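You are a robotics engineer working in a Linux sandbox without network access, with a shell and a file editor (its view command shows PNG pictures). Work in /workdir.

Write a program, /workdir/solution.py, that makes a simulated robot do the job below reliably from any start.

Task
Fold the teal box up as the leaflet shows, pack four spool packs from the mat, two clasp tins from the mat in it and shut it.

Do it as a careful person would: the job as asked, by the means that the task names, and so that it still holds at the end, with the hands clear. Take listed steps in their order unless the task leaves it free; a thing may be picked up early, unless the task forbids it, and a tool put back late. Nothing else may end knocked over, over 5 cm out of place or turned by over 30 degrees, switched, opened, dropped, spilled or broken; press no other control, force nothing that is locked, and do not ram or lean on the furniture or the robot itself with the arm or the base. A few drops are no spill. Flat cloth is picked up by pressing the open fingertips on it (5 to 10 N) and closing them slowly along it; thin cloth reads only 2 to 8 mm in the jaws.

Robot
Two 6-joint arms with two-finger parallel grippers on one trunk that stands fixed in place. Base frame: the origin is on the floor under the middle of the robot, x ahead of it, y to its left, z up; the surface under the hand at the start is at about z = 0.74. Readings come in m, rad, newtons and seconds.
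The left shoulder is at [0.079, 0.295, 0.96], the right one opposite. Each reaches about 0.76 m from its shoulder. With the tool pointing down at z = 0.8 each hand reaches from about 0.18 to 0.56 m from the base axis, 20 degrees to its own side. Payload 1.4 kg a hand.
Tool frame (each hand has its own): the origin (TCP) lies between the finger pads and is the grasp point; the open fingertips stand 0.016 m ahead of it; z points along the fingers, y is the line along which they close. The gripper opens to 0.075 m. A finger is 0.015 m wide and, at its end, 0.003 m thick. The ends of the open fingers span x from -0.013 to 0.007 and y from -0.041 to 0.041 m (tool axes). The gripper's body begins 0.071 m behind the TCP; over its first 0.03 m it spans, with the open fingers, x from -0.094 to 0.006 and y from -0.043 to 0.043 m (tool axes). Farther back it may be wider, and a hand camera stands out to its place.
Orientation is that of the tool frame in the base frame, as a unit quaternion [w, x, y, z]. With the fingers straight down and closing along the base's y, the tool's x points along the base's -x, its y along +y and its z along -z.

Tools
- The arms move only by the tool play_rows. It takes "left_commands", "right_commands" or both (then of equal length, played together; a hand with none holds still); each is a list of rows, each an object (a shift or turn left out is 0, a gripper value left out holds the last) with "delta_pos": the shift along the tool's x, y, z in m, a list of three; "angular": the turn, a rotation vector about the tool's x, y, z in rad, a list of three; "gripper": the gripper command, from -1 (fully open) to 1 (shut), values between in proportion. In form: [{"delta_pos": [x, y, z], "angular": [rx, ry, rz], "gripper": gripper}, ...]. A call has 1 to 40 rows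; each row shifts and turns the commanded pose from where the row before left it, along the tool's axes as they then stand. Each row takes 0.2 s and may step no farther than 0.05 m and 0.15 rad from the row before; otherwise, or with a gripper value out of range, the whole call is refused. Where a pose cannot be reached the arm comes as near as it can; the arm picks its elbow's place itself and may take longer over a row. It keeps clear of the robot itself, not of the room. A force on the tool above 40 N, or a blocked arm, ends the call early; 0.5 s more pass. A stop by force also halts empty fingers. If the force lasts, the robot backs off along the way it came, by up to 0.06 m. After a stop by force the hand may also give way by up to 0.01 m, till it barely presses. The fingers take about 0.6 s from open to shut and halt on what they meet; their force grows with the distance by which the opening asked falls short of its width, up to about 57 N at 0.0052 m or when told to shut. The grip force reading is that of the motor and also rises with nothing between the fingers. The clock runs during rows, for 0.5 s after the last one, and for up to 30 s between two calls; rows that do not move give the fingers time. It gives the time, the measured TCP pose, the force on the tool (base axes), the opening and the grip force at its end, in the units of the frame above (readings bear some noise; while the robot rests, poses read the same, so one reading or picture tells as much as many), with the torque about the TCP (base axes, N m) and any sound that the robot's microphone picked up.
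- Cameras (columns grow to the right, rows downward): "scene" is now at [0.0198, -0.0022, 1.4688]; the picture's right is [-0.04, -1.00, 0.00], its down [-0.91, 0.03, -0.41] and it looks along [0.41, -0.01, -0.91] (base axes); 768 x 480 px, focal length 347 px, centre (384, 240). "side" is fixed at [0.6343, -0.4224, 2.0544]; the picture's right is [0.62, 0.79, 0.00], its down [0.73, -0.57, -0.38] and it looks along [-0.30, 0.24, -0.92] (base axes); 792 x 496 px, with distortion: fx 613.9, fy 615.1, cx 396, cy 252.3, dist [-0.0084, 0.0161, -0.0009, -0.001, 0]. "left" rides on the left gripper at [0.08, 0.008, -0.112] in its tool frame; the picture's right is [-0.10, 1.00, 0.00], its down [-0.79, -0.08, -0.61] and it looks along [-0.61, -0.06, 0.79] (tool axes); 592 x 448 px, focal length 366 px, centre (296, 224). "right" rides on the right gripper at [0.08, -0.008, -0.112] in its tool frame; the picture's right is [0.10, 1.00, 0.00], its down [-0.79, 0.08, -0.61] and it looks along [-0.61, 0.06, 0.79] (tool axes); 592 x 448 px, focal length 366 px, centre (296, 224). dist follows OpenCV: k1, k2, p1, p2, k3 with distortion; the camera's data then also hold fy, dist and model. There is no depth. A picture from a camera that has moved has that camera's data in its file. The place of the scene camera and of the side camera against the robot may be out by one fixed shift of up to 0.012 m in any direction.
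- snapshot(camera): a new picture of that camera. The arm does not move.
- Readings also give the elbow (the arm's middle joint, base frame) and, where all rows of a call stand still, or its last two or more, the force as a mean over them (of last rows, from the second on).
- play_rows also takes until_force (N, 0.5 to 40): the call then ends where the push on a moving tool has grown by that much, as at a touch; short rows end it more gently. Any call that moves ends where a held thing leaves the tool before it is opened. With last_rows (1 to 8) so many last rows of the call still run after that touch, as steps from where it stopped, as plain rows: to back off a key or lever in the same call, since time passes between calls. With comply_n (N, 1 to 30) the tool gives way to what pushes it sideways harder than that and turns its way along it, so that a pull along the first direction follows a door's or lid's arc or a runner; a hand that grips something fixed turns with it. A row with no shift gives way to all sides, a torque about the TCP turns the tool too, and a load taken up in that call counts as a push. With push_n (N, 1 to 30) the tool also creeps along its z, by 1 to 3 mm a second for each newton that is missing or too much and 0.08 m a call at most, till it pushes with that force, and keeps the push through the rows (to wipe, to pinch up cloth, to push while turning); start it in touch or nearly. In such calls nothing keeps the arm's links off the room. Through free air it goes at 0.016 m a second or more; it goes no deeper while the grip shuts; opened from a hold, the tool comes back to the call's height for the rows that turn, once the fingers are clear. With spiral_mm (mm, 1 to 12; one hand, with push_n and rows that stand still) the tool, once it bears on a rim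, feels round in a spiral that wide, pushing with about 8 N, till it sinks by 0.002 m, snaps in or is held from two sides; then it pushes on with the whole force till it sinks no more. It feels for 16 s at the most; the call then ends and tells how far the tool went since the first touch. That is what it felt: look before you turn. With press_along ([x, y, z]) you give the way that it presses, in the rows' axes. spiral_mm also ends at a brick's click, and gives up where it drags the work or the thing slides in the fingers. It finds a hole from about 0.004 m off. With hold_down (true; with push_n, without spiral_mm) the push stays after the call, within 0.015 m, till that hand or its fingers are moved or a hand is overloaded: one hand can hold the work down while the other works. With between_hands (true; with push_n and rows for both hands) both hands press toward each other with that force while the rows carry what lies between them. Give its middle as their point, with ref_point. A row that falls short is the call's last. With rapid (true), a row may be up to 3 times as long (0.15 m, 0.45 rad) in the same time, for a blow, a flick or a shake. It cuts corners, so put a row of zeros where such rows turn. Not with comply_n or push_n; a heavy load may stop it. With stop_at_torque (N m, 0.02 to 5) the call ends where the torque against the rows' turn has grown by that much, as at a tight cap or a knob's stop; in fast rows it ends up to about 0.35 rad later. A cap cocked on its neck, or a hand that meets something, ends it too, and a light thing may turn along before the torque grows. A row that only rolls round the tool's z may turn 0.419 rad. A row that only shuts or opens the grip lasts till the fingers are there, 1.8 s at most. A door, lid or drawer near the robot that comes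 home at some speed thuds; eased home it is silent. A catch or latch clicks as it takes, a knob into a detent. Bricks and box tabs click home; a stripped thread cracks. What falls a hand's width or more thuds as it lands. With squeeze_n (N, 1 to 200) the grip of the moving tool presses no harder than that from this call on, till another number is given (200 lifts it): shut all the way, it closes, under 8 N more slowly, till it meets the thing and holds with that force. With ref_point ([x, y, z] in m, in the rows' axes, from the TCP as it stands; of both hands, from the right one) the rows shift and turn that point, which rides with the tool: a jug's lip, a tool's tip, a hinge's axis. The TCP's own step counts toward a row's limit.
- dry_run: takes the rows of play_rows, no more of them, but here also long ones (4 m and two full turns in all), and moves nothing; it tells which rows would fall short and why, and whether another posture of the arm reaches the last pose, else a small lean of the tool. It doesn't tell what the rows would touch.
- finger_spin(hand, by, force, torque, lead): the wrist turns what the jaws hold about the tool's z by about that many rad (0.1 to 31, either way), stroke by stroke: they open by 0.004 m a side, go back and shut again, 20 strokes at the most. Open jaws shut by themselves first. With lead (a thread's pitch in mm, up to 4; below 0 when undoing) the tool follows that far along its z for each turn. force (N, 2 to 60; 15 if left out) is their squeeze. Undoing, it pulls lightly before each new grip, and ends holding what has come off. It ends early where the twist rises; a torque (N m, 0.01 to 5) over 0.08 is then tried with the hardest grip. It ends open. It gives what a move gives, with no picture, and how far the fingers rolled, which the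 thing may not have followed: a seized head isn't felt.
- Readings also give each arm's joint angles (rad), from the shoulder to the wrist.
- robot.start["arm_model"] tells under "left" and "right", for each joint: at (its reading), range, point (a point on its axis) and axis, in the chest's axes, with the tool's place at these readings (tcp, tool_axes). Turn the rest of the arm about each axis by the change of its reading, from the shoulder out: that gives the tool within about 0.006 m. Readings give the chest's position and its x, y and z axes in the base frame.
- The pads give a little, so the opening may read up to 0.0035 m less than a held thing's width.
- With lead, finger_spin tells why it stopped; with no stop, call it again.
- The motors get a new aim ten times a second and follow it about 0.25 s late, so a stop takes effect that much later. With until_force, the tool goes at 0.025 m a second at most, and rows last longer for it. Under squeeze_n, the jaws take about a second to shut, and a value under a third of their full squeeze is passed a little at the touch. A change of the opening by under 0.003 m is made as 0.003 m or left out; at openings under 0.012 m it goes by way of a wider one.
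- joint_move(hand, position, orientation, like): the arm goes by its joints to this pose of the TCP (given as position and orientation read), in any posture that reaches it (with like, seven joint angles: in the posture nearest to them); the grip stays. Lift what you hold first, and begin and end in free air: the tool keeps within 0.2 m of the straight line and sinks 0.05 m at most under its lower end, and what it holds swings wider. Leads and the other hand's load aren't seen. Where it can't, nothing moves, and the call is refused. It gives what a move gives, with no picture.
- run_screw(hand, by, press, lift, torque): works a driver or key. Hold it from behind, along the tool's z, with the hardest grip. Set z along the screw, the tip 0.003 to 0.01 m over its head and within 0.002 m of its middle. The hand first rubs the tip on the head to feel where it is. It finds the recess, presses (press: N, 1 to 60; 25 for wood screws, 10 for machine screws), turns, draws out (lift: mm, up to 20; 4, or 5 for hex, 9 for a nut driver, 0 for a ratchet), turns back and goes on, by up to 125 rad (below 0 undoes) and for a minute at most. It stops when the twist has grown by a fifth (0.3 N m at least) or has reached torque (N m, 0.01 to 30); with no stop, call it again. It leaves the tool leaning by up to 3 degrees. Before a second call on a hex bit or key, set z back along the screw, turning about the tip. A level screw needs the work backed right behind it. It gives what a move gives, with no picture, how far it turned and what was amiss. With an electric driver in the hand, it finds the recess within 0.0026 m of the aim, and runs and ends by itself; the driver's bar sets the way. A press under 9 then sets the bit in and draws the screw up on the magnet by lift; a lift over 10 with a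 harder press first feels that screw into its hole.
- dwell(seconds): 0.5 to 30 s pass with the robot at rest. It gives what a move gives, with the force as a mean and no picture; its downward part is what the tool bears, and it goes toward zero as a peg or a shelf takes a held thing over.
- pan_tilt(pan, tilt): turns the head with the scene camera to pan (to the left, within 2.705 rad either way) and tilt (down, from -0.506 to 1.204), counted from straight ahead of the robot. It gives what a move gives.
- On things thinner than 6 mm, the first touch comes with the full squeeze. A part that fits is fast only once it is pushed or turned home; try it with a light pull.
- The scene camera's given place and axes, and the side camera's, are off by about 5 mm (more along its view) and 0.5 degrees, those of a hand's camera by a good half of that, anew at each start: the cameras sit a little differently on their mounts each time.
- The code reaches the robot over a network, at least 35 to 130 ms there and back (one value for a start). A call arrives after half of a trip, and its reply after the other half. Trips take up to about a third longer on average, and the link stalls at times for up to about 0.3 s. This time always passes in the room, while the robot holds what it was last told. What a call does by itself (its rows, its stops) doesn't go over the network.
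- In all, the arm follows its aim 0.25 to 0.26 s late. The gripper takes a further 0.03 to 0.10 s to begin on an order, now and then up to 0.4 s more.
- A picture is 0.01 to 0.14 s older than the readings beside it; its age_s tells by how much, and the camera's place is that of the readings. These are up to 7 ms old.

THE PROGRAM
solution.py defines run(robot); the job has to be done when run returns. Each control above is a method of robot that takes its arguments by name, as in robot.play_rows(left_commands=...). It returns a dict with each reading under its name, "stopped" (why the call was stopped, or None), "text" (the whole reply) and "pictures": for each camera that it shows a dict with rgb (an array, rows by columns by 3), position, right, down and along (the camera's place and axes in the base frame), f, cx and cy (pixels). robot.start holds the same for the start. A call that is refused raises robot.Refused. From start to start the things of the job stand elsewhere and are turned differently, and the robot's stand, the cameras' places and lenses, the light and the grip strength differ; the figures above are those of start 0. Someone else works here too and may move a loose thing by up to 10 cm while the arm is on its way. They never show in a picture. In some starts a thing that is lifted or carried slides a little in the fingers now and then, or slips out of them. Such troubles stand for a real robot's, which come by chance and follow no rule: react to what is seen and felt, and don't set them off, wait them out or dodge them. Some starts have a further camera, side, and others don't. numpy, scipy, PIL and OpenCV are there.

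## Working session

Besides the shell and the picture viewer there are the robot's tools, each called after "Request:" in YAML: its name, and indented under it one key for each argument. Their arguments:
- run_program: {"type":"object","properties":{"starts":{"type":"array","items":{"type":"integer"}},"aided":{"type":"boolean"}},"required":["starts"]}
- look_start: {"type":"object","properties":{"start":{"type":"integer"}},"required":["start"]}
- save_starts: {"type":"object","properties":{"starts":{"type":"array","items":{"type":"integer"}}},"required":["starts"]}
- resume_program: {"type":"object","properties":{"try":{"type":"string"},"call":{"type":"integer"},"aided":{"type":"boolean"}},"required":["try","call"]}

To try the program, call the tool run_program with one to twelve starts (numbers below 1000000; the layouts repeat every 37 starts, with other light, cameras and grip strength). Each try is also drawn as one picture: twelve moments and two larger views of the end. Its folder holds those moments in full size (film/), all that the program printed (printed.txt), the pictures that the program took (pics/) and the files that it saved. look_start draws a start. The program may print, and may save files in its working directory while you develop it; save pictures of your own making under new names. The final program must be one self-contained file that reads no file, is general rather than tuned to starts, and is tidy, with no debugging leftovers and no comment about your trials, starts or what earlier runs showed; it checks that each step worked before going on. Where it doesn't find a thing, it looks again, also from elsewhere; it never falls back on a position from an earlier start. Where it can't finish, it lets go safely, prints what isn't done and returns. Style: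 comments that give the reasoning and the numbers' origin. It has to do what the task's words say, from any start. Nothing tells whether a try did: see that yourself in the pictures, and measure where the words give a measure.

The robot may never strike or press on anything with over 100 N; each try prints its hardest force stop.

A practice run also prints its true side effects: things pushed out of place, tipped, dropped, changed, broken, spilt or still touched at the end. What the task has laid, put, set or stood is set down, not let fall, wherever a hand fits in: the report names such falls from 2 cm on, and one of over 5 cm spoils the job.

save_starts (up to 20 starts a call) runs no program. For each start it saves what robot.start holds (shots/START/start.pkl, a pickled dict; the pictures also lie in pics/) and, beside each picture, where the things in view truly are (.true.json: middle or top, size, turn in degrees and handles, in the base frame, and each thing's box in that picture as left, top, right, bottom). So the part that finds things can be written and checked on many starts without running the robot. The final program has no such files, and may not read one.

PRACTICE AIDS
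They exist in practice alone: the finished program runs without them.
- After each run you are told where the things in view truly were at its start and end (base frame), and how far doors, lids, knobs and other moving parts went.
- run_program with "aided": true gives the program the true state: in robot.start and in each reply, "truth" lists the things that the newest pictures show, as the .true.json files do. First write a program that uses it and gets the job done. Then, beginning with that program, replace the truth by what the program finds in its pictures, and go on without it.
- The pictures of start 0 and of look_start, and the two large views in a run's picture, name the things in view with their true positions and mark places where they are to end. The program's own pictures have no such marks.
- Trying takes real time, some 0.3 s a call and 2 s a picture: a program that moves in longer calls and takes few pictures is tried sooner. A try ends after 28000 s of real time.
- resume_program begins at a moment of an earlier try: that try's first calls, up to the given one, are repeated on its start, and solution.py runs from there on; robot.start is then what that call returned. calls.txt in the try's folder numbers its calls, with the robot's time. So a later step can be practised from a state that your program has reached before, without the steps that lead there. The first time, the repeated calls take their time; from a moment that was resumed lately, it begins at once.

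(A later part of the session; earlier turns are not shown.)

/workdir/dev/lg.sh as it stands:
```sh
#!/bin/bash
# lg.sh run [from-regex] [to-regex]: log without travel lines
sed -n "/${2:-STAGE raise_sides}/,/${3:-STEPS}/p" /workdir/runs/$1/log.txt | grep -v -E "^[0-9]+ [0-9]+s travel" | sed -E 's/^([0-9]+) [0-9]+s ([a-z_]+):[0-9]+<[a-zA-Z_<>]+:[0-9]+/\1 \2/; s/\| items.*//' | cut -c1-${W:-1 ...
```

```bash
cd /workdir && W=230 dev/lg.sh 102_start9 "^582 LOOK" "^714 LOOK" | sed -E 's/fW=[0-9]+ nW=[0-9]+ ffe=[0-9]+ nfe=[0-9]+ fbe=[0-9]+ nbe=[0-9]+//' | cut -c1-150 | grep -v -E "brace|carry"; echo; W=230 dev/lg.sh 102_start4 "STEP front wall" "STAGE crease_lid" | sed -E 's/fW=[0-9]+ nW=[0-9]+ ffe=[0-9]+ nfe=[0-9]+ fbe=[0-9]+ nbe=[0-9]+//' | cut -c1-150 | grep -v -E "brace|carry"
```

```text
582 LOOK [405 -242 -8]  FW=6 wt=27 iw=-3 | err [2 -0 -0] FW=-2 wt=3 iw=-2 
STEP front wall m=2.32 s=1.15 l-1,20/r-1,24 FW=52 wt=56 iw=5
591 stroke L(-20 175 21) e(0 2 -1) g22.0/0 F(-6 4 4) [401 -235 -8]  FW=13 wt=30
592 stroke L(-14 146 77) e(6 -11 18) g22.0/0 F(0 3 -5) [401 -235 -8]  FW=32 wt=50 iw=6
593 stroke L(-23 140 68) e(-3 5 -12) g0.0/40 F(0 3 -6) [401 -235 -8]  FW=30 wt=50 iw=6
594 stroke L(-23 99 89) e(-3 1 -5) g0.0/39 F(-8 8 3) [401 -235 -8]  FW=52 wt=59 iw=8
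595 stroke L(-23 62 87) e(-3 1 -4) g0.0/40 F(-6 8 4) [401 -235 -8]  FW=76 wt=58 iw=8
596 stroke L(-23 47 79) e(-3 -3 -2) g0.0/39 F(-7 7 4) [401 -235 -8]  FW=87 wt=60 iw=8
597 stroke L(-24 45 60) e(-4 2 -7) g0.0/39 F(-6 6 6) [401 -235 -8]  FW=86 wt=82 iw=11
598 stroke L(-20 42 59) e(-0 0 5) g0.0/39 F(-7 7 10) [401 -235 -8]  FW=86 wt=82 iw=13
599 stroke lag65/17 L(-20 44 41) e(0 1 -5) g0.0/40 F(1 -2 7) [401 -235 -8]  FW=87 wt=94 iw=25
600 stroke L(-19 44 41) e(1 1 -5) g0.0/39 F(1 -2 6) [401 -235 -8]  FW=87 wt=94 iw=24
601 stroke L(-20 154 115) e(-0 -0 -2) g0.0/39 F(7 -5 -4) [401 -235 -8]  FW=49 wt=53 iw=10
607 LOOK [406 -242 -8]  FW=50 wt=63 iw=-3 | err [1 -0 -0] nfe=-2 wt=10 iw=-13 
616 LOOK [435 -118 -1]  FW=49 wt=63 iw=-3 | err [1 0 0] wt=10 iw=-13 
STEP inner wall m=2.22 s=1.15 l-1,20/r-1,24 FW=90 wt=84 iw=96
625 stroke L(0 90 54) e(0 1 1) g74.8/0 F(-6 5 3) [431 -111 -1]  FW=47 wt=53 iw=10
626 stroke L(2 68 79) e(2 -9 9) g74.8/1 F(-0 3 -6) [431 -111 -1]  FW=89 wt=53 iw=10
627 stroke L(-3 66 71) e(-3 1 -1) g74.8/1 F(-6 8 3) [431 -111 -1]  FW=89 wt=53 iw=10
628 stroke L(0 73 61) e(0 -1 5) g46.2/1 F(-0 3 6) [433 -113 -2]  FW=90 wt=53 iw=10
629 stroke L(-1 70 52) e(-1 -2 3) g46.2/1 F(-5 10 5) [433 -113 -2]  FW=90 wt=61 iw=10
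630 stroke L(-2 69 43) e(-2 -1 1) g43.3/1 F(-5 6 8) [433 -113 -2]  FW=90 wt=70 iw=27
631 stroke L(-4 74 27) e(-4 4 -9) g40.7/1 F(-2 2 6) [433 -113 -2]  FW=88 wt=97 iw=36
632 stroke L(-5 71 25) e(-5 1 -6) g35.2/2 F(-4 3 6) [433 -113 -2]  FW=88 wt=97 iw=40
633 stroke L(-5 71 23) e(-5 -0 -3) g31.9/2 F(-5 5 5) [433 -113 -2]  FW=88 wt=98 iw=46
635 squeeze_home L(-5 72 17) e(-5 -0 2) g29.0/2 F(-7 5 6) [433 -113 -2]  FW=89 wt=97 iw=55
636    ! stopped in row 1 (left hand): the held thing left the tool; the commanded pose is now the measured one None
637 squeeze_home L(-2 73 11) e(-2 1 2) g29.0/2 F(-5 7 5) R(-87 -85 97) e(1 -1 0) g75.0/0 F(1 1 -3) [434 -112 -2]  FW=89 wt=97 iw=59
638 squeeze_home L(-1 71 12) e(-1 -6 3) g23.3/21 F(-7 9 5) [435 -116 -3]  FW=89 wt=92 iw=69
639 squeeze_home L(1 72 14) e(1 -8 5) g16.9/6 F(7 -7 2) [436 -119 -3]  FW=89 wt=76 iw=93
640    ! stopped in row 3 (left hand): the held thing left the tool; the commanded pose is now the measured one None
641 squeeze_home L(2 73 14) e(2 -8 5) g10.3/13 F(6 -10 2) R(-86 -85 98) e(2 -1 1) g75.0/0 F(0 2 -3) [436 -121 -2]  FW=90 wt=70 iw=108
642 squeeze_home L(2 73 14) e(2 -10 5) g10.1/13 F(6 -9 2) [436 -121 -2]  FW=90 wt=70 iw=108
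643 squeeze_home L(2 75 13) e(2 -9 4) g8.8/28 F(8 -10 2) [437 -121 -2 T1]  FW=90 wt=71 iw=109
644 squeeze_home L(2 75 13) e(2 -9 4) g8.8/28 F(6 -9 1) [437 -120 -2 T2]  FW=90 wt=72 iw=109
645 squeeze_home L(2 75 14) e(2 -9 5) g8.8/27 F(6 -9 1) [437 -120 -2 T2]  FW=90 wt=72 iw=109
646 squeeze_home L(2 75 14) e(2 -9 5) g8.8/28 F(7 -8 1) [437 -120 -2 T2]  FW=90 wt=72 iw=109
647 squeeze_home L(1 80 13) e(1 -3 4) g9.9/15 F(-5 3 1) [437 -115 -2]  FW=90 wt=69 iw=109
648 squeeze_home L(-4 82 5) e(-4 0 -4) g12.1/0 F(-8 8 2) [437 -112 -2]  FW=90 wt=70 iw=109
649 squeeze_home L(-4 84 6) e(-4 -0 -3) g8.6/36 F(7 -8 -1) [437 -112 -2]  FW=90 wt=70 iw=110
650 squeeze_home L(-4 84 6) e(-4 -0 -3) g8.6/36 F(6 -8 -0) [437 -112 -2]  FW=90 wt=70 iw=110
651 squeeze_home L(-4 84 6) e(-4 -0 -3) g8.6/36 F(6 -8 -0) [437 -112 -2]  FW=90 wt=70 iw=110
652 squeeze_home L(-4 84 6) e(-4 1 -3) g8.8/22 F(-6 5 -0) [437 -111 -2]  FW=90 wt=70 iw=110
653 squeeze_home L(-4 84 6) e(-4 2 -3) g11.9/0 F(-8 9 3) [437 -111 -2]  FW=90 wt=70 iw=109
654 squeeze_home L(-4 85 6) e(-4 0 -3) g8.6/35 F(7 -10 0) [437 -111 -2]  FW=90 wt=70 iw=110
655 squeeze_home L(-4 84 6) e(-4 0 -3) g8.6/36 F(8 -9 0) [437 -111 -2]  FW=90 wt=70 iw=110
656 squeeze_home L(-4 84 6) e(-4 0 -3) g8.6/35 F(7 -10 0) [437 -111 -2]  FW=90 wt=70 iw=110
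657 squeeze_home L(-3 84 6) e(-3 1 -3) g8.8/22 F(-2 2 -0) [438 -111 -2]  FW=90 wt=70 iw=110
658 squeeze_home L(-4 84 5) e(-4 3 -4) g11.9/0 F(-8 8 3) [438 -110 -2]  FW=90 wt=69 iw=109
659 squeeze_home L(-4 85 6) e(-4 1 -3) g8.8/26 F(5 -6 -1) [438 -110 -2]  FW=90 wt=70 iw=110
660 squeeze_home L(-4 85 6) e(-4 1 -3) g8.4/53 F(5 -8 -1) [438 -110 -2]  FW=90 wt=70 iw=110
661 squeeze_home L(1 87 100) e(1 3 1) g64.7/0 F(0 -1 -3) [438 -112 -2]  FW=90 wt=70 iw=108
666 LOOK [441 -119 -1]  FW=89 wt=87 iw=8 | err [1 0 1] wt=18 iw=-100 
STEP inner wall m=2.68 s=1.15 l-1,20/r-1,24 FW=90 wt=84 iw=96
675 stroke L(0 79 61) e(0 -1 1) g74.6/0 F(-7 5 4) [437 -112 -2]  FW=90 wt=70 iw=108
676 stroke L(3 67 81) e(3 -10 12) g74.8/1 F(1 2 -6) [437 -112 -2]  FW=90 wt=70 iw=108
677 stroke L(-5 66 68) e(-5 0 -5) g74.8/0 F(-7 7 3) [437 -112 -2]  FW=90 wt=70 iw=108
678 stroke L(-2 73 59) e(-2 -1 3) g46.2/1 F(0 3 5) [438 -114 -3]  FW=90 wt=70 iw=108
679 stroke L(-2 70 48) e(-2 -1 -0) g46.2/1 F(-6 9 4) [438 -114 -3]  FW=90 wt=70 iw=108
680 stroke L(-11 69 33) e(-11 -1 -9) g43.1/0 F(-7 6 3) [438 -114 -3]  FW=90 wt=70 iw=108
681 stroke L(-16 80 17) e(-16 11 -19) g40.5/0 F(-7 4 4) [438 -114 -3]  FW=90 wt=70 iw=108
682 stroke L(-13 82 16) e(-13 12 -15) g37.4/0 F(-8 5 2) [438 -114 -3]  FW=90 wt=70 iw=108
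683 stroke L(-7 81 18) e(-7 9 -9) g31.5/0 F(-7 7 3) [438 -114 -3]  FW=90 wt=70 iw=108
685 squeeze_home L(-8 85 4) e(-8 12 -11) g28.6/0 F(-8 7 2) [440 -114 -3]  FW=90 wt=70 iw=108
686 squeeze_home L(-6 79 5) e(-6 7 -4) g28.6/0 F(-8 9 4) [441 -116 -3]  FW=90 wt=70 iw=108
687 squeeze_home L(-5 83 5) e(-5 0 -4) g21.1/0 F(-9 10 3) [441 -114 -3]  FW=90 wt=70 iw=108
688 squeeze_home L(-4 84 7) e(-4 -1 -2) g16.3/0 F(8 -8 1) [441 -113 -3]  FW=90 wt=70 iw=108
689 squeeze_home L(-4 84 6) e(-4 -4 -3) g12.3/0 F(6 -10 0) [442 -112 -3]  FW=90 wt=70 iw=108
690 squeeze_home L(-3 85 7) e(-3 -4 -2) g10.1/8 F(8 -9 0) [442 -111 -3]  FW=90 wt=69 iw=109
691 squeeze_home L(-2 86 7) e(-2 -4 -2) g8.8/24 F(8 -10 -1) [443 -111 -2]  FW=90 wt=70 iw=110
692 squeeze_home L(-2 87 6) e(-2 -3 -3) g8.8/23 F(4 -5 -0) [444 -109 -2]  FW=90 wt=70 iw=110
693 squeeze_home L(-2 88 6) e(-2 -2 -3) g8.8/24 F(3 -4 -0) [444 -109 -2]  FW=90 wt=70 iw=110
694 squeeze_home L(-2 88 6) e(-2 -2 -3) g8.8/23 F(3 -5 -0) [444 -109 -2]  FW=90 wt=70 iw=110
695 squeeze_home L(-2 88 5) e(-2 -1 -4) g9.0/13 F(-5 4 0) [444 -108 -2]  FW=90 wt=70 iw=110
696 squeeze_home L(-5 89 5) e(-5 1 -4) g12.1/0 F(-8 8 3) [443 -107 -2]  FW=90 wt=69 iw=109
697 squeeze_home L(-4 89 6) e(-4 -1 -3) g8.6/36 F(5 -6 -0) [444 -107 -2]  FW=90 wt=71 iw=109
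698 squeeze_home L(-4 90 6) e(-4 0 -3) g8.6/37 F(4 -7 -0) [444 -107 -2]  FW=90 wt=71 iw=109
699 squeeze_home L(-4 91 6) e(-4 1 -3) g8.6/37 F(5 -7 -0) [444 -107 -2]  FW=90 wt=71 iw=109
700 squeeze_home L(-4 89 6) e(-4 0 -3) g8.8/19 F(-4 3 0) [444 -106 -2]  FW=90 wt=70 iw=110
701 squeeze_home L(-6 89 6) e(-6 1 -3) g11.9/0 F(-7 7 3) [444 -105 -2]  FW=90 wt=70 iw=109
702 squeeze_home L(-5 91 6) e(-5 1 -3) g8.6/36 F(9 -10 -0) [444 -106 -2]  FW=90 wt=70 iw=110
703 squeeze_home L(-4 91 6) e(-4 1 -3) g8.6/35 F(8 -9 -1) [444 -106 -2]  FW=90 wt=70 iw=110
704 squeeze_home L(-5 90 6) e(-5 0 -3) g8.6/35 F(7 -9 -1) [444 -106 -2]  FW=90 wt=70 iw=110
705 squeeze_home L(-5 90 6) e(-5 1 -3) g8.8/20 F(-3 2 1) [444 -106 -2]  FW=90 wt=70 iw=110
706 squeeze_home L(-5 90 5) e(-5 3 -4) g11.9/0 F(-7 9 4) [444 -105 -2]  FW=90 wt=70 iw=109
707 squeeze_home L(-5 91 6) e(-5 1 -3) g8.6/35 F(5 -7 -1) [444 -106 -2]  FW=90 wt=70 iw=110
708 squeeze_home L(-5 91 6) e(-5 1 -3) g8.6/36 F(6 -8 -0) [444 -105 -2]  FW=90 wt=70 iw=110
709 squeeze_home L(1 90 100) e(1 -0 1) g65.1/0 F(-1 -1 -4) [444 -107 -2]  FW=90 wt=70 iw=109
714 LOOK [448 -113 -2]  FW=90 wt=91 | err [1 1 -0] wt=22 iw=-108 

STEP front wall m=2.01 s=1.15 l-1,20/r-1,24 FW=52 wt=56 iw=5
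360 stroke L(-16 195 17) e(4 19 1) g22.0/0 F(-11 11 8) [403 -331 -17]  wt=28
361 stroke L(-17 146 79) e(3 -12 20) g22.2/1 F(-1 4 -6) [403 -331 -17]  FW=16 wt=52 iw=7
362 stroke L(-30 127 81) e(-10 -8 1) g0.0/45 F(-6 4 -1) [403 -331 -17]  wt=31
363 stroke L(-35 100 72) e(-15 3 -22) g0.0/45 F(-10 8 2) [403 -331 -17]  wt=31
364 stroke L(-31 62 78) e(-11 1 -13) g0.0/44 F(-12 10 1) [403 -331 -17]  wt=31
365 stroke L(-29 53 65) e(-9 4 -16) g0.0/45 F(-11 9 2) [403 -331 -17]  wt=31
366 stroke L(-33 55 33) e(-13 12 -34) g0.0/45 F(-11 10 3) [403 -331 -17]  wt=31
367 stroke L(-30 52 31) e(-10 11 -24) g0.0/44 F(-11 10 5) [403 -331 -17]  wt=31
368 stroke L(-27 49 30) e(-7 6 -16) g0.0/45 F(-1 2 7) [403 -331 -17]  wt=31
369 stroke L(-27 48 30) e(-7 6 -16) g0.0/45 F(-1 1 6) [403 -331 -17]  wt=31
370 stroke L(-18 156 118) e(2 2 1) g0.0/45 F(10 -6 -3) [403 -331 -17]  wt=31
376 LOOK [404 -319 -18]  wt=33 iw=-3 | err [1 -0 -1] wt=3 iw=-3 
STEP front wall m=2.18 s=1.15 l-1,20/r-1,24 FW=52 wt=56 iw=5
385 stroke L(-21 176 16) e(-1 2 -1) g22.0/0 F(-9 6 4) [403 -330 -17]  FW=5 wt=38 iw=3
386 stroke L(-17 141 78) e(3 -13 16) g22.0/0 F(-1 2 -6) [403 -330 -17]  FW=35 wt=51 iw=6
387 stroke L(-25 134 71) e(-5 4 -10) g0.0/44 F(-12 8 3) [403 -330 -17]  FW=33 wt=52 iw=6
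388 stroke L(-23 94 88) e(-3 1 -4) g0.0/44 F(-11 10 3) [403 -330 -17]  FW=57 wt=57 iw=8
389 stroke L(-23 59 83) e(-3 1 -5) g0.0/45 F(-12 10 3) [403 -330 -17]  FW=80 wt=57 iw=8
390 stroke L(-23 47 78) e(-3 -3 -3) g0.0/45 F(-12 11 3) [403 -330 -17]  FW=88 wt=58 iw=8
391 stroke L(-25 43 58) e(-5 1 -9) g0.0/44 F(-10 9 5) [403 -330 -17]  FW=87 wt=82 iw=10
392 stroke L(-23 45 45) e(-3 3 -9) g0.0/44 F(-13 9 6) [403 -330 -17]  FW=88 wt=97 iw=12
393 stroke lag67/15 L(-23 44 41) e(-3 1 -5) g0.0/44 F(2 -3 7) [403 -330 -17]  FW=88 wt=98 iw=17
394 stroke lag65/14 L(-23 45 40) e(-3 3 -6) g0.0/45 F(-6 3 8) [403 -330 -17]  FW=88 wt=98 iw=18
395 stroke L(-18 156 116) e(2 1 -2) g0.0/44 F(11 -7 -3) [403 -330 -17]  FW=49 wt=56 iw=6
401 LOOK [402 -317 -18]  FW=51 wt=52 iw=8 | err [0 -0 -1] ffe=-2 nfe=-2 FW=2 wt=-4 
410 LOOK [401 -168 -1]  FW=49 wt=56 iw=5 | err [1 -1 -0] ffe=-4 nfe=-3 
STEP inner wall m=2.24 s=1.15 l-1,20/r-1,24 FW=90 wt=84 iw=96
419 stroke L(-3 89 54) e(-3 0 0) g75.0/0 F(-6 6 3) [397 -181 0]  FW=47 wt=56 iw=6
420 stroke L(-1 68 78) e(-1 -9 8) g75.0/0 F(-1 4 -5) [397 -181 0]  FW=90 wt=56 iw=6
421 stroke L(-1 66 75) e(-1 0 3) g75.0/0 F(-5 11 4) [397 -181 0]  FW=90 wt=56 iw=6
422 stroke L(1 72 60) e(1 -2 5) g46.6/1 F(0 2 4) [399 -183 -2]  FW=90 wt=56 iw=6
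423 stroke L(-1 69 51) e(-1 -3 3) g46.4/0 F(-4 10 6) [399 -184 -2]  FW=90 wt=65 iw=7
424 stroke L(-2 69 40) e(-2 -2 -3) g42.9/1 F(-4 7 5) [399 -184 -2]  FW=90 wt=90 iw=11
425 stroke lag64/19 L(-4 70 35) e(-4 1 -2) g39.4/1 F(-5 6 8) [399 -184 -2]  FW=90 wt=98 iw=18
426 stroke lag66/20 L(-4 69 32) e(-4 -0 1) g36.5/2 F(-4 7 9) [399 -184 -2]  FW=90 wt=99 iw=24
427 stroke L(-4 70 29) e(-4 -1 3) g31.7/2 F(-6 7 8) [399 -184 -2]  FW=90 wt=99 iw=36
429 squeeze_home L(-4 71 24) e(-4 -1 9) g27.9/2 F(-8 9 7) [399 -184 -2]  FW=90 wt=98 iw=48
430 squeeze_home L(1 68 20) e(1 -4 11) g27.9/3 F(-7 11 7) [402 -188 -2]  FW=90 wt=98 iw=53
431 squeeze_home L(3 63 18) e(3 -8 9) g23.1/19 F(-6 13 5) [404 -194 -2]  FW=90 wt=98 iw=60
432 squeeze_home L(6 62 21) e(6 -12 12) g19.8/34 F(7 -10 4) [405 -197 -2]  FW=89 wt=90 iw=72
433 squeeze_home L(7 62 21) e(7 -13 12) g15.4/28 F(7 -9 3) [405 -199 -2]  FW=89 wt=77 iw=92
434    ! stopped in row 3 (left hand): the held thing left the tool; the commanded pose is now the measured one click, click
435    ! stopped in row 2 (left hand): the held thing left the tool; the commanded pose is now the measured one None
436 squeeze_home L(6 68 18) e(6 -9 9) g8.6/58 F(3 -6 2) R(-91 -84 99) e(0 -0 2) g74.8/0 F(-0 0 -3) [407 -198 -1 T2]  FW=90 wt=82 iw=99
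437 squeeze_home L(5 69 17) e(5 -10 8) g8.8/25 F(2 -6 1) [407 -197 -1 T2]  FW=90 wt=82 iw=99
438 squeeze_home L(5 69 17) e(5 -9 8) g8.6/58 F(3 -6 0) [407 -197 -1 T2]  FW=90 wt=82 iw=99
439 squeeze_home L(5 69 17) e(5 -9 8) g8.6/58 F(4 -6 0) [407 -197 -1 T2]  FW=90 wt=82 iw=99
440 squeeze_home L(1 80 99) e(1 2 0) g64.7/0 F(0 0 -4) [407 -196 -1]  FW=90 wt=82 iw=98
445 LOOK [407 -183 -1]  FW=88 wt=84 iw=7 | err [2 -1 -0] ffe=-3 nfe=-2 FW=-2 wt=2 iw=-91 
STEP inner wall m=2.56 s=1.05 l-1,30/r-1,24 FW=90 wt=84 iw=96
454 stroke L(-2 78 62) e(-2 -2 2) g74.6/0 F(-4 5 4) [403 -195 -1]  FW=90 wt=82 iw=97
455 stroke L(-3 69 75) e(-3 -8 5) g74.8/1 F(-0 4 -7) [403 -196 -1]  FW=90 wt=82 iw=97
456 stroke L(-3 67 72) e(-3 1 -1) g74.8/1 F(-6 12 4) [404 -196 -1]  FW=90 wt=82 iw=97
457 stroke L(1 74 60) e(1 0 4) g46.4/1 F(-0 4 6) [405 -198 -2]  FW=90 wt=82 iw=97
458 stroke L(1 71 54) e(1 -1 6) g46.4/1 F(-4 13 5) [405 -199 -2]  FW=90 wt=82 iw=97
459 stroke L(-19 73 23) e(-19 3 -20) g43.3/0 F(-4 6 3) [405 -199 -2]  FW=90 wt=83 iw=96
460 stroke L(-17 80 16) e(-17 10 -21) g40.5/1 F(-5 6 3) [405 -199 -2]  FW=90 wt=83 iw=96
461 stroke L(-12 82 14) e(-12 12 -17) g37.6/0 F(-6 8 2) [405 -199 -2]  FW=90 wt=83 iw=96
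462 stroke L(-9 80 16) e(-9 8 -10) g31.7/0 F(-6 9 2) [405 -198 -2]  FW=90 wt=83 iw=96
464 squeeze_home L(-7 82 5) e(-7 10 -10) g28.6/0 F(-5 8 2) [407 -199 -2]  FW=90 wt=83 iw=96
465 squeeze_home L(-4 78 5) e(-4 7 -4) g28.6/0 F(-6 12 3) [408 -201 -2]  FW=90 wt=83 iw=96
466 squeeze_home L(-5 80 6) e(-5 -2 -3) g20.9/1 F(-5 10 2) [408 -198 -2]  FW=90 wt=83 iw=96
467 squeeze_home L(-3 81 8) e(-3 -4 -1) g16.1/0 F(6 -11 0) [408 -197 -2]  FW=90 wt=83 iw=96
468 squeeze_home L(-3 81 8) e(-3 -6 -1) g12.1/1 F(5 -11 1) [409 -200 -2]  FW=90 wt=83 iw=96
469 squeeze_home L(-2 81 9) e(-2 -7 -0) g9.7/7 F(5 -9 -0) [409 -199 -2]  FW=90 wt=84 iw=96
470 squeeze_home L(-2 82 8) e(-2 -7 -1) g8.8/33 F(4 -10 0) [410 -199 -2]  FW=90 wt=84 iw=96
471 squeeze_home L(-2 82 9) e(-2 -7 -0) g8.8/33 F(6 -12 -1) [410 -199 -2]  FW=90 wt=84 iw=96
472 squeeze_home L(-2 82 8) e(-2 -7 -1) g8.8/33 F(5 -12 -0) [410 -198 -2]  FW=90 wt=84 iw=96
473 squeeze_home L(-2 82 8) e(-2 -7 -1) g8.8/33 F(5 -11 1) [410 -198 -2]  FW=90 wt=84 iw=96
474 squeeze_home L(-4 87 7) e(-4 -1 -2) g8.8/27 F(-5 6 0) [409 -195 -2]  FW=90 wt=85 iw=96
475 squeeze_home L(-4 86 7) e(-4 -1 -2) g11.9/0 F(-6 9 4) [409 -195 -2]  FW=90 wt=85 iw=94
476 squeeze_home L(-3 85 9) e(-3 -4 0) g8.8/38 F(4 -11 0) [409 -195 -2]  FW=90 wt=86 iw=95
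477 squeeze_home L(-3 86 9) e(-3 -3 -0) g8.8/38 F(4 -11 1) [410 -195 -2]  FW=90 wt=86 iw=95
478 squeeze_home L(-3 86 9) e(-3 -3 -0) g8.8/38 F(5 -11 1) [410 -195 -2]  FW=90 wt=86 iw=95
479 squeeze_home L(-3 88 7) e(-3 -0 -2) g8.8/28 F(-5 6 1) [410 -194 -2]  FW=90 wt=87 iw=94
480 squeeze_home L(-4 88 6) e(-4 2 -3) g11.9/0 F(-7 11 4) [410 -193 -2]  FW=90 wt=86 iw=93
481 squeeze_home L(-3 88 9) e(-3 -1 -0) g8.8/38 F(5 -11 2) [410 -193 -2]  FW=90 wt=87 iw=94
482 squeeze_home L(-3 88 9) e(-3 -1 -0) g8.8/38 F(5 -12 1) [410 -193 -2]  FW=90 wt=87 iw=94
483 squeeze_home L(-4 88 8) e(-4 -1 -1) g8.8/39 F(5 -11 0) [410 -193 -2]  FW=90 wt=87 iw=94
484 squeeze_home L(-3 89 7) e(-3 1 -2) g8.8/29 F(-2 4 0) [410 -193 -2]  FW=90 wt=87 iw=93
485 squeeze_home L(-5 87 7) e(-5 0 -2) g11.9/0 F(-7 11 4) [410 -193 -2]  FW=90 wt=87 iw=92
486 squeeze_home L(-4 88 8) e(-4 -1 -1) g8.8/38 F(6 -10 0) [410 -193 -2]  FW=90 wt=88 iw=93
487 squeeze_home L(-3 88 9) e(-3 -1 0) g8.8/39 F(6 -10 -0) [410 -193 -2]  FW=90 wt=88 iw=93
488 squeeze_home L(2 89 100) e(2 -0 1) g64.7/0 F(-1 0 -4) [411 -196 -2]  FW=90 wt=87 iw=92
493 LOOK [411 -184 -2]  FW=89 wt=89 iw=96 | err [2 -1 -0] ffe=-3 wt=2 iw=4 
STAGE crease_lid
```

```bash
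cd /workdir && cat dev/f8.py | cut -c1-260; cat src/p2*.py
```

```text
def earpose(B,su,sv,th,ph,flip,lean,g=0,dz=0,M=0):
    w=B.u*su*np.cos(D(th))+UP*np.sin(D(th)); n=-B.u*su*np.sin(D(th))+UP*np.cos(D(th)); d=B.v*sv*np.cos(D(ph))+n*np.sin(D(ph)); t=-B.v*sv*np.sin(D(ph))+n*np.cos(D(ph))
    r=0.05 if flip>0 else 0.043; R=tool(-w,d*flip)@Ry(D(-lean))
    return (B.p(0.0965*su,0.083*sv,0.0015)+w*(0.029+dz)+d*r,R,g,np.r_[t*0,np.cross(d,t)*M])
def slack(A,P):
    Q=[A.solve(*p[:2]) for p in P]
    return -9 if any(q is None for q in Q) else min(min(q[2]+0.92,(q-QLO).min(),(QHI-q).min()) for q in Q)
def stand(b,B,spots,P):
    """where the left hand can pin the blank, clear of the right arm at the poses P"""
    H=[hull('right',b.R.solve(*p[:2])) for p in P]; best=None
    for u,v in spots:
        p=B.p(u,v,0.003); rad=p-BASE['left']; a=np.arctan2(rad[1],rad[0])
        for tilt in(10,20,30,40):
            for da in(-40,0,40):
                R=Rz(a+D(da))@leaned([-1,0,0],tilt); qs=[b.L.solve(p+UP*z,R) for z in(-0.03,0.08)]
                if any(q is None for q in qs): continue
                s=min(0.05,min(apart(hull('left',qs[0]),x) for x in H))+min(0.3,qs[1][2]+0.92)*0.05-tilt*2e-4-abs(da)*2e-5
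                if best is None or s>best[0]: best=(s,p,R,(u,v,tilt,da))
    print('stand',best[0],best[3]); return best[1],best[2]
def twist(b,B,su,sv,th0,ph0,top=152,hold=5):
    h='right'; A=b.R; go=lambda x,**kw: b.go(right=x,**kw); th=87
    def path(f,l,p0): return [earpose(B,su,sv,th0,p0,f,l,0.04,0.045),earpose(B,su,sv,th0,p0,f,l,0.04)]+[earpose(B,su,sv,th,p,f,l) for p in np.linspace(p0,top,6)]+[earpose(B,su,sv,th,90,f,l,0.03,0.045)]
    f,l,p0=max(((f,l,p0) for f in(1,-1) for l in(0,10,20) for p0 in(ph0,ph0+12)),key=lambda k:min(0.15,slack(A,path(*k)))+k[1]*1e-4*k[0]-k[2]*1e-5); P=path(f,l,p0); print('ear',su,sv,f,l,p0,slack(A,P))
    p,R=stand(b,B,[(u,v) for u in(-0.06,0,0.06) for v in((0.12,0.17) if sv<0 else (0.175,))],P)
    if np.linalg.norm(b.L.goal[0][:2]-p[:2])>0.01:
        if b.L.wr.any(): unpin(b,'left')
        b.jgo(left=PARK['left'])
        b.jgo(right=P[0]); pin(b,'left',p,R,11)
    else: b.jgo(right=P[0])
    go([P[1],P[1][:2]+(0,),P[1][:2]+(0,)],gv=0.012,squeeze_n=200); b.say('grip',h)
    W=[earpose(B,su,sv,th,p,f,l,M=0.25) for p in np.linspace(p0,top,int((top-p0)/6)+2)[1:]]
    k=len(W)//3; go(W[:k],w=0.12); b.say('third',h); go(W[k:]+[W[-1]]*int(hold/0.2),w=0.12); b.say('top',h)
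    go([earpose(B,su,sv,th,p,f,l) for p in np.linspace(top,90,8)]+[earpose(B,su,sv,th,90,f,l,0.025),earpose(B,su,sv,th,90,f,l,0.025,0.045)],w=0.14,gv=0.012); b.say('off',h)
def tuck(b,h,C,th0,M=0.22,T=-50,rest=70,Lf=0.0598):
    A=b.arm[h]; go=lambda x,**kw: b.go(**{h:x},**kw)
    def under(th,r,k=1,dF=0):
        O=HZ+r*cs(th)+0.0015*cs(th-90); return two(C,O-OPEN*cs(T),O,Fo=k*M/r*cs(th+90)+dF)
    c=HZ+Lf*cs(th0); O=np.array([c[0]+0.012,max(0.006,c[1]-0.02)]); far=lambda O:two(C,O-OPEN*cs(T),O)
    b.jgo(**{h:far(O+[0.03,0.09])}); go([far(O+[0.02,0.03]),far(O),far(O-[0.03,0])]); tell2(b,C,'under',h)
    go([under(th,0.044) for th in np.linspace(max(40,th0+10),80,7)]); tell2(b,C,'raise',h); dF=np.zeros(2)
    for al,FW in((105,80),(92,81),(80,82),(68,83),(55,85),(40,87),(25,89),(12,90),(2,90)):
        be=FW-al; top=HZ+(Lf-0.003*(al<30))*cs(FW)+0.0015*(al<30)*cs(FW+90); I=top-0.032*cs(be)+0.0015*cs(90+be); t=np.interp(be,(-20,0,30,60,90),(T,-42,-27,-14,-3))
        n=cs(FW-90); O=I+cs(t)*((HZ-I)@n+0.0015)/(cs(t)@n)
        Fi=M*np.clip((180-al-rest)/50,0,1)/0.030*cs(be-90); Fo=max(0,(0.8*M-(I[0]*Fi[1]-I[1]*Fi[0]))/O[1])
        W=two(C,I,O,Fi,-Fo*n+dF); go(W,gv=0.007); tell2(b,C,'tuck%d (%.0f,%.0f %.0f,%.0f) dF%s'%(al,*I*1000,*O*1000,dF.round(1)),h)
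        I1,O1=tips(C,A); dF=(dF+[0.15,0.15]*((I+O)-(I1+O1))/2*1000).clip(-5,5)
    go([W[:2]+(0,np.r_[-C.e*3-UP*4])]*5,squeeze_n=200); tell2(b,C,'squeeze',h); p,R=W[:2]; b.snap(h)
    go([(p,R,0,-UP*f-C.e*3) for f in(8,12,16,20,20)]); tell2(b,C,'press',h)
    go([(p,R,0),(p,R,0.035),(p+UP*0.07,R,0.035)],gv=0.01); tell2(b,C,'  off',h); b.snap(h)
def hoist(b,h,C,iw,top=55,M=0.2):
    go=lambda x,**kw: b.go(**{h:x},**kw)
    def at(th,t,r,g,k=0):
        c=HZ+0.0531*cs(th); m=c+r*cs(90+t); return two(C,m-cs(t)*g/2,m+cs(t)*g/2,*[k*M/0.12*cs(th+90)]*2)
    t0=iw-90; r=0.027; b.jgo(**{h:at(0,t0,0.09,0.045)}); go([at(0,t0,r,0.045),at(0,t0,r,0.003),at(0,t0,r,0.003)],gv=0.01,squeeze_n=30); tell2(b,C,'grip',h)
    W=[at(th,t0+th*0.5,r,0.003,1) for th in np.linspace(0,top,10)]; go(W+[W[-1]]*8); tell2(b,C,'hoist',h)
    t1=t0+top*0.5; go([at(top*0.45,t1,r,0.003),at(top*0.45,t1,r,0.045),at(top*0.45,t1,0.08,0.045)],gv=0.012,squeeze_n=200); tell2(b,C,'  off',h)
def tuck(b,h,C,th0,free,M=0.18,T=-50,Lf=0.0598):
    A=b.arm[h]; go=lambda x,**kw: b.go(**{h:x},**kw)
    def under(th,r):
        O=HZ+r*cs(th)+0.0015*cs(th-90); return two(C,O-OPEN*cs(T),O,Fo=(-M/r*np.sin(D(th)),0))
    c=HZ+Lf*cs(th0); O=np.array([c[0]+0.012,max(0.006,c[1]-0.02)]); far=lambda O:two(C,O-OPEN*cs(T),O)
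    b.jgo(**{h:far(O+[0.03,0.09])}); go([far(O+[0.02,0.03]),far(O),far(O-[0.03,0])]); tell2(b,C,'under',h)
    go([under(th,0.042) for th in np.linspace(max(40,th0+10),86,7)]); tell2(b,C,'raise',h); dz=0
    for be,FW,f in((-25,87,0),(-12,87,1),(0,88,3),(18,89,4),(36,90,4),(55,90,5),(72,90,6)):
        top=HZ+Lf*cs(FW)+np.clip((be-50)/38,0,1)*np.array([-0.005,-0.003]); I=top-np.interp(be,(0,56),(0.034,0.042))*cs(be)+0.0015*cs(90+be); t=np.interp(be,(-25,0,30,60,90),(T,-42,-30,-16,-3))
        n=cs(FW-90); O=I+cs(t)*((HZ-I)@n+0.0015)/(cs(t)@n); Fi=f*cs(be-90); Fo=max(0,(M-(I[0]*Fi[1]-I[1]*Fi[0]))/max(0.03,O[1]))
        W=two(C,I,O,Fi,-Fo*n*np.interp(be,(0,55),(1,0.7))+[0,dz]); go(W,gv=0.007); tell2(b,C,'tuck%d (%.0f,%.0f %.0f,%.0f) dz%.1f'%(be,*I*1000,*O*1000,dz),h)
        dz=np.clip(dz+150*(O-tips(C,A)[1])[1],-6,2)
    p,R=A.pose(); go([(p,R,W[2],-UP*3)]*2); tell2(b,C,'ease',h); free()
    W=two(C,(-0.010,0.019),(0.001,0.019),cmd=0.003); go([W[:3]+(-UP*3,)]*5,squeeze_n=200); tell2(b,C,'squeeze',h)
    p,R=A.pose(); go([(p,R,0,-UP*3)]*3); tell2(b,C,'ease',h)
def seat(b,B,u=0.05):
    l,Rl=b.L.goal; Rl=Rl@Ry(D(-9)); b.go(left=[(l,b.L.goal[1],0.018,-UP*2),(l,Rl,0.018,-UP*2)],gv=0.02,squeeze_n=200); b.say('open','left'); b.go(left=[(l,Rl,0,-UP*2)]*8,squeeze_n=6); b.say('light','left'); B=true_frame(b)
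    p=B.p(u,0.0865-0.005,0.06); best=None; HL=hull('left',b.L.qcmd)
    for a in (-120,-105,-90,-75,-60,60,75,90,105,120):
     for l_ in(0,14,25,35):
      for t in(0,8,16):
        R=expm(B.v*D(t))@Rz(B.a+D(a))@leaned([-1,0,0],l_); q=[b.R.solve(p+UP*z,R) for z in(-0.06,0,0.03)]
        if any(x is None for x in q) or not -0.35<R[:,2]@B.v<0.1: continue
        s=min(apart(HL,hull('right',x)) for x in q)
        if best is None or s>best[0]: best=(s,a,l_,t,R)
    print(best[:4]); R=best[4]; p=p+R[:,0]*0.003
    b.jgo(right=(p+UP*0.05-B.v*0.12,R,0)); b.go(right=[(p+UP*0.03,R,0),(p+UP*0.006,R,0)],v=0.012); e=b.R.pose()[0]-p; e[2]=0; p=p-e
    b.go(right=[(p-UP*0.002,R,0),(p-UP*0.002,R,0,-UP*6)],v=0.008); b.say('touch','right')
    for f in(12,17,21,25,29,33):
        b.go(right=[(p-UP*0.004,R,0,-UP*f)]*4); b.say('press%d'%f,'right')
    b.go(right=[(p,R,0),(p+UP*0.03,R,0),(p+UP*0.05-B.v*0.12,R,0)]); b.say('pressed','right')
    b.go(left=[(l,Rl,0.075),(l+UP*0.08,Rl,0.075)],gv=0.01,squeeze_n=200); b.say('off','left')

# ------------------------------------------------------------------------ box

# The box's own frame: origin under the middle of its base, x toward the far side wall,
# y toward the front wall. The blank's measures were taken from close hand pictures.
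BOARD = 0.003
SIDE_HINGE, FRONT_HINGE, EAR_HINGE, WING_HINGE = 0.0965, 0.0865, 0.083, 0.092
TOP_HINGE, INNER_HINGE, INNER_END = 0.1396, 0.1463, 0.1973
LID_HINGE, FLAP_HINGE = -0.14, -0.303
WALL, WING, FLAP, LID = 0.053, 0.0447, 0.0443, LID_HINGE - FLAP_HINGE
ENDS = {'near': -1, 'far': 1}

# outline: flat corners (x, y); cut: for each edge from that corner on, whether it is a cut edge
Panel = namedtuple('Panel', 'parent hinge outward outline cut')


def make_panels():
    def panel(parent, hinge, outward, corners, mirror=(1, 1)):
        corners = np.array(corners, float)
        return Panel(parent, np.r_[np.multiply(hinge, mirror), BOARD / 2], np.r_[np.multiply(outward, mirror), 0],
                     corners[:, :2] * mirror, corners[:, 2] > 0)

    def strip(parent, y0, y1, half0, half1, cut_end=0, cut_sides=1):
        return panel(parent, (0, y0), (0, np.sign(y1 - y0)),
                     [(half0, y0, cut_sides), (half1, y1, cut_end), (-half1, y1, cut_sides), (-half0, y0, 0)])

    panels = {'base': strip(None, -FRONT_HINGE, FRONT_HINGE, SIDE_HINGE, SIDE_HINGE, cut_sides=0),
              'front wall': strip('base', FRONT_HINGE, TOP_HINGE, 0.098, 0.098),
              'wall top': strip('front wall', TOP_HINGE, INNER_HINGE, 0.0935, 0.0935),
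              'inner wall': strip('wall top', INNER_HINGE, INNER_END, 0.0935, 0.0906, cut_end=1),
              'back wall': strip('base', -FRONT_HINGE, LID_HINGE, SIDE_HINGE, SIDE_HINGE),
              'lid': strip('back wall', LID_HINGE, FLAP_HINGE, 0.093, 0.093, cut_sides=0),
              'flap': strip('lid', FLAP_HINGE, FLAP_HINGE - FLAP, 0.0876, 0.0757, cut_end=1)}
    for end, s in ENDS.items():
        panels[end + ' wall'] = panel('base', (SIDE_HINGE, 0), (1, 0), [
            (SIDE_HINGE, -0.0835, 0), (0.1495, -0.0835, 1), (0.1495, 0.0835, 0), (SIDE_HINGE, 0.0835, 0)], (s, 1))
        for which, t in (('front', 1), ('back', -1)):
            panels[f'{end} {which} ear'] = panel(end + ' wall', (0.12, EAR_HINGE), (0, 1), [
                (0.0995, EAR_HINGE, 1), (0.0995, 0.1424, 1), (0.1375, 0.1424, 1), (0.1475, 0.124, 1),
                (0.1475, EAR_HINGE, 0)], (s, t))
        panels[end + ' wing'] = panel('lid', (WING_HINGE, -0.236), (1, 0), [
            (WING_HINGE, -0.146, 1), (0.101, -0.1474, 1), (0.110, -0.153, 1), (0.1194, -0.164, 1),
            (0.1367, -0.1946, 1), (0.1367, -0.2778, 1), (WING_HINGE, -0.2954, 0)], (s, 1))
        panels[end + ' tab'] = panel('inner wall', (0.053, INNER_END), (0, 1), [
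            (0.0355, INNER_END, 1), (0.038, 0.2002, 1), (0.069, 0.2002, 1), (0.071, INNER_END, 0)], (s, 1))
    return panels


PANELS = make_panels()
HINGED = [name for name in PANELS if name != 'base' and 'tab' not in name]
# A state of the box is a dict: 'x', 'y', 'yaw', and the angle of each hinged panel.


def frame_of(state):
    return Frame(state['x'], state['y'], state['yaw'])


def folded(state):
    """For each panel, (R, t) that take its flat points to where they are in the box's frame."""
    moves = {None: (np.eye(3), np.zeros(3))}
    for name, panel in PANELS.items():
        R0, t0 = moves[panel.parent]
        R = turn(cross(panel.outward, UP), state.get(name, 0))
        moves[name] = (R0 @ R, t0 + R0 @ (panel.hinge - R @ panel.hinge))
    return moves


def surface_grid(outline, step=0.014):
    """Points along a flat outline and within it."""
    rim = [np.linspace(a, b, int(np.linalg.norm(b - a) / step) + 1, endpoint=False)
           for a, b in zip(outline, np.roll(outline, -1, axis=0))]
    grid = product(*(np.arange(lo + step, hi, step) for lo, hi in zip(outline.min(axis=0), outline.max(axis=0))))
    contour = outline.astype(np.float32)
    points = np.vstack(rim + [p for p in grid if cv2.pointPolygonTest(contour, p, False) > 0])
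    return np.c_[points, np.full(len(points), BOARD / 2)]


FLAT_POINTS = {name: surface_grid(panel.outline) for name, panel in PANELS.items()}


def box_points(state):
    """Points all over the card, in the box's frame."""
    moves = folded(state)
    return np.vstack([points @ moves[name][0].T + moves[name][1] for name, points in FLAT_POINTS.items()])


def box_faces(state):
    """For each panel in the base frame: its corners at mid-board, its normal and its cut edges."""
    frame, moves, faces = frame_of(state), folded(state), []
    for name, panel in PANELS.items():
        R, t = moves[name]
        faces.append((frame.place(panel.outline @ R[:, :2].T + R[:, 2] * BOARD / 2 + t), frame.R @ R[:, 2], panel.cut))
    return faces
```

```bash
cd /workdir && cat dev/f9.py | cut -c1-330; sed -n 1,110p src/p6_plan.py
```

```text
def handover(b,CR,CL,top=56,N=17,S=12,H=3,T=-50,M=0.26,G=0.025):
    go=lambda x,**kw: b.go(right=x,**kw); z=-0.004; C=CR; g0=OPEN
    at=lambda O,F=(0,0):two(CL,O-G*cs(T),np.array(O),Fo=F)
    def under(th,k=1):
        O=HZ+0.0577*cs(th)+0.0015*cs(th-90)-0.013*cs(max(th,90+T)); return at(O,k*M/0.055*cs(th+90))
    b.jgo(left=at(np.array([0.12,0.07]))); b.jgo(right=C.at(0.01,0,g0,0,0.08))
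    d,t0=land(b,'right',C,g0-C.L-0.007,g0,N,False); cmd=C.L+0.003
    go([C.at(d,t0,g0,N,z,k=0.3,cmd=cmd,H=H)]*3,gv=0.005,squeeze_n=S); tell(b,C,'shut','right')
    d,_,_,g=C.inner(b.R); go([C.at(d,t,g,N,z,cmd=cmd,H=H) for t in np.arange(t0+1,17,1.5)],gv=1,squeeze_n=S); tell(b,C,' crack','right')
    b.go(left=[at(np.array([0.075,0.02])),at(np.array([0.066,0.006]))]); tell2(b,CL,'down','left')
    b.go(left=[at(np.array([0.052,0.006])),under(20,0),under(24,0.7)],v=0.008); tell2(b,CL,'under','left')
    d,_,t,g=C.inner(b.R); b.go(right=C.at(d+0.003,17,g+0.007,N,z,H=1),left=under(30),squeeze_n=200,v=0.008,gv=1); tell2(b,CL,'take','left'); tell(b,C,' pin','right')
    for a in(43,top):
        b.go(left=[under(x,1.1) for x in np.linspace(a-10,a,3)]); tell2(b,CL,'sweep%d'%a,'left')
    b.go(left=[under(top,1.1)]*15); b.go(left=[under(45,0.5),under(25,0),at(np.array([0.075,0.012])),at(np.array([0.12,0.10]))]); tell2(b,CL,'off','left')
    d=C.inner(b.R)[0]; go([C.at(d,0,OPEN,0,0.002),C.at(d,0,OPEN,0,0.05)])
def hoist(b,h,C,iw,top=60,M=0.22):
    go=lambda x,**kw: b.go(**{h:x},**kw)
    def at(th,t,r,g,k=0):
        c=HZ+0.0531*cs(th); m=c+r*cs(90+t); return two(C,m-cs(t)*g/2,m+cs(t)*g/2,*[k*M/0.106*cs(th+90)]*2)
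    t0=iw-90; r=0.032; b.jgo(**{h:at(0,t0,0.095,0.045)}); go([at(0,t0,r,0.045),at(0,t0,r,0.003),at(0,t0,r,0.003)],gv=0.01,squeeze_n=30); tell2(b,C,'grip',h)
    W=[at(th,t0+th*0.3,r,0.003,1) for th in np.linspace(0,top,10)]; go(W+[W[-1]]*8); tell2(b,C,'hoist',h)
    t1=t0+top*0.3; go([at(top*0.45,t1,r,0.003),at(top*0.45,t1,r,0.045),at(top*0.45,t1,0.085,0.045)],gv=0.012,squeeze_n=200); tell2(b,C,'  off',h)
def unbrace(b,h,C):
    d=C.inner(b.arm[h])[0]; R=C.R0@Ry(D(-8)); p=C.at(d,0,OPEN,0,0.004)[0]; b.go(**{h:[C.at(d,0,OPEN,0,-0.002),(p,R,OPEN),(p+UP*0.07-R[:,2]*[1,1,0]*0.03,R,OPEN),(p+UP*0.08-R[:,2]*[1,1,0]*0.15,R,OPEN)]},gv=0.012); b.say('unbraced',h)
def tuck(b,h,C,th0,M=0.2,T=-50):
    A=b.arm[h]; go=lambda x,**kw: b.go(**{h:x},**kw); dF=np.zeros(2)
    far=lambda O,F=(0,0):two(C,O-OPEN*cs(T),O,Fo=F)
    tip=lambda th:HZ+0.0531*cs(th)+0.0015*cs(th-90)-0.012*cs(max(th,90+T))
    O=tip(th0)-[0,0.008]; O[1]=max(0.006,O[1])
    b.jgo(**{h:far(O+[0.06,0.09])}); go([far(O+[0.05,0.03]),far(O+[0.03,0]),far(O)]); tell2(b,C,'under',h)
    for a0,a1 in((th0,70),(70,86)):
        go([far(tip(th),M/0.045*cs(th+90)+dF) for th in np.linspace(a0,a1,4)[1:]]); tell2(b,C,'raise (%.0f,%.0f) %s'%(*tip(a1)*1000,dF.round(1)),h)
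        dF=np.clip(dF+150*(tip(a1)-tips(C,A)[1]),-3,3)
    dz=dF[1]
    for be,FW,f in((-30,87,0),(-15,87,1),(0,88,3),(15,89,6),(30,90,7),(45,90,7),(60,90,7),(75,90,7)):
        top=HZ+0.0531*cs(FW)-0.0067*cs(min(be,5)); I=top-np.interp(be,(0,56),(0.030,0.034))*cs(be)+0.0015*cs(90+be); t=np.interp(be,(-25,0,30,60,90),(T,-36,-24,-12,-3))
        n=cs(FW-90); O=I+cs(t)*((HZ-I)@n+0.0015)/(cs(t)@n); Fi=f*cs(be-90); Fo=max(0,(M-(I[0]*Fi[1]-I[1]*Fi[0]))/max(0.03,O[1]))
        W=two(C,I,O,Fi,-Fo*n*np.interp(be,(0,55),(1,0.7))+[0,dz]); go(W,gv=0.007); tell2(b,C,'tuck%d (%.0f,%.0f %.0f,%.0f) dz%.1f'%(be,*I*1000,*O*1000,dz),h)
        dz=np.clip(dz+150*(O-tips(C,A)[1])[1],-6,3)
    p,R=A.pose(); go([(p,R,W[2],-UP*3)]*2); tell2(b,C,'ease',h)
    W=two(C,(-0.010,0.019),(0.001,0.019),cmd=0.003); go([W[:3]+(-UP*3,)]*5,squeeze_n=200); tell2(b,C,'squeeze',h); b.snap(h)
    p,R=W[:2]; go([(p,R,0.075),(p+UP*0.08,R,0.075)],gv=0.008); tell2(b,C,'off',h); b.snap(h)

def over(b,h,C,a0,T=-50,r=0.044):
    A=b.arm[h]; go=lambda x,**kw: b.go(**{h:x},**kw); dF=np.zeros(2)
    at=lambda O,F=(0,0),g=0.003:two(C,O-g*cs(T),np.array(O),Fo=F)
    def tip(fw,al): return HZ+0.0531*cs(fw)+0.0577*cs(fw+al)+0.004*cs(fw+al-90)-(0.0577-r)*cs(max(fw+al,90+T))
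    O=np.array([tip(0,a0)[0],0.006]); b.jgo(**{h:at(O+[0.06,0.08],g=0.025)}); go([at(O+[0.04,0.01],g=0.025),at(O+[0.025,0],g=0.025),at(O,g=0.025)]); tell2(b,C,'under',h)
    fw0,al0=0,a0
    for fw,al,f in((15,a0+18,4),(40,a0+20,3.5),(65,a0+20,3.5),(88,a0+20,3.5),(90,60,5),(90,80,6),(90,97,6),(90,108,6.5)):
        go([at(tip(x,y),f*cs(x+y+90)+dF,0.025 if x<30 else 0.003) for x,y in zip(np.linspace(fw0,fw,4)[1:],np.linspace(al0,al,4)[1:])],gv=0.01); fw0,al0=fw,al
        tell2(b,C,'over (%.0f,%.0f) %s'%(*tip(fw,al)*1000,dF.round(1)),h); dF=np.clip(dF+120*(tip(fw,al)-tips(C,A)[1]),-2,2)
    go([at(tip(fw,al),f*cs(fw+al+90)+dF)]*15); tell2(b,C,'held',h)
    go([at(tip(88,70),3*cs(250)),at(tip(70,60),2*cs(220)),at(tip(50,52)),at(tip(50,52)+[0.04,0.03])]); tell2(b,C,'off',h)


# ------------------------------------------------------------------- planning

# A step is a stroke for one or two hands, written in the box's frame. ways lists for each hand how
# it may stand to the work, casts which arms may take the parts, leaves the state it is to leave.
Step = namedtuple('Step', 'name stroke ways casts leaves')
# cost: how much less a way is liked; flip: which way along a hinge the camera points.
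Way = namedtuple('Way', 'cost flip lean spot', defaults=(1, 0, None))
Choice = namedtuple('Choice', 'score margin pose cast ways')
EITHER_HAND, EITHER_WAY_ROUND = [('right',), ('left',)], [('right', 'left'), ('left', 'right')]
# The hand's outermost balls: fingertips, the corners of its body, camera and wrist.
HULL = np.array([(0, 0, -0.004, 0.004), (-0.045, 0, -0.046, 0.008), (0.08, 0, -0.13, 0.024), (-0.044, 0, -0.18, 0.045)]
                + [(x, y, -0.1, 0.018) for x in (-0.078, -0.01) for y in (-0.04, 0.04)])


class Understudy:
    """Stands in for a hand while a stroke is planned: it notes each aim and always gets there."""

    def __init__(self, way, cast, script):
        self.way, self.cast, self.script, self.aim = way, cast, script, None

    def come(self, aim):
        self.go([aim])

    def go(self, aims, partner=None, **_):
        if partner:
            self.cast[self is self.cast[0]].go([partner])
        for aim in aims:
            self.aim = aim._replace(gap=self.aim.gap) if aim.gap is None else aim
            self.script.append([hand.aim for hand in self.cast])

    def pose(self):
        return self.aim

    def relax(self):
        pass

    def clicks(self):
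        return 2


class Hand:
    """A hand at work on the box; its aims and poses are in the box's frame."""

    def __init__(self, bench, side, way, cast, wary):
        self.bench, self.arm, self.way, self.cast, self.wary = bench, bench.arms[side], way, cast, wary
        self.frame, self.aim, self.worked = frame_of(bench.box), None, False

    def come(self, aim):
        self.bench.travel(self.arm.side, self.arm.solve(self.frame.outward(aim)), aim.gap)
        self.bench.rig.sync(self.arm.side)
        first, self.aim = not any(hand.aim for hand in self.cast), aim
        if first and self.wary and self.bench.box_shift() > 0.012:
            raise Setback('the box seems to have been moved')

    def go(self, aims, partner=None, **options):
        """partner: an aim for the other hand, reached at the same time."""
        self.worked = True
        moves = {self: aims, self.cast[self is self.cast[0]]: [partner]} if partner else {self: aims}
        self.bench.rig.go({hand.arm.side: [self.frame.outward(aim) for aim in own] for hand, own in moves.items()},
                          **options)
        for hand, own in moves.items():
            hand.aim = own[-1]

    def pose(self):
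        return self.frame.inward(self.arm.pose())

    def relax(self):
        """End a squeeze: the next opening counts from where the jaws are."""
        self.arm.gap = self.arm.opening

    def clicks(self):
        return self.bench.rig.heard.count('click')


def rehearse(step, ways):
    """The stroke as a list of moments, each with the aim of every hand (None while it is parked)."""
    cast, script = [], []
    cast += [Understudy(way, cast, script) for way in ways]
    step.stroke(*cast)
    return script


def key_moments(script):
    def differ(a, b):
        if a is None or b is None:
            return a is not b
        return np.linalg.norm(a.p - b.p) > 0.012 or abs(a.R - b.R).max() > 0.1 or abs(a.push - b.push).max() > 4

    keys = [0]
    for k, moment in enumerate(script):
        if any(map(differ, moment, script[keys[-1]])):
            keys.append(k)
    return keys


def placed(points, poses):
    """Points of the box's frame in the base frame, for an array of box poses (x, y, yaw)."""
    turns = Rotation.from_rotvec(np.radians(poses[:, 2:]) * UP).as_matrix()
    return np.c_[poses[:, :2], np.full(len(poses), TABLE)][:, None] + points @ turns.transpose(0, 2, 1), turns


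# A margin of 1 is ample: 0.12 rad to the joints' limits, 0.015 m of room, 0.02 m to the table's edge.

def rate_hand(bench, arm, aims, poses):
    """For each pose of the box: the hand's margin, and a cost if its springs are too soft for a push."""
    aims = list({id(aim): aim for aim in aims if aim}.values())
    p, turns = placed(np.array([aim.p for aim in aims]), poses)
    q = arm.rough(p, turns[:, None] @ np.array([aim.R for aim in aims]))
```

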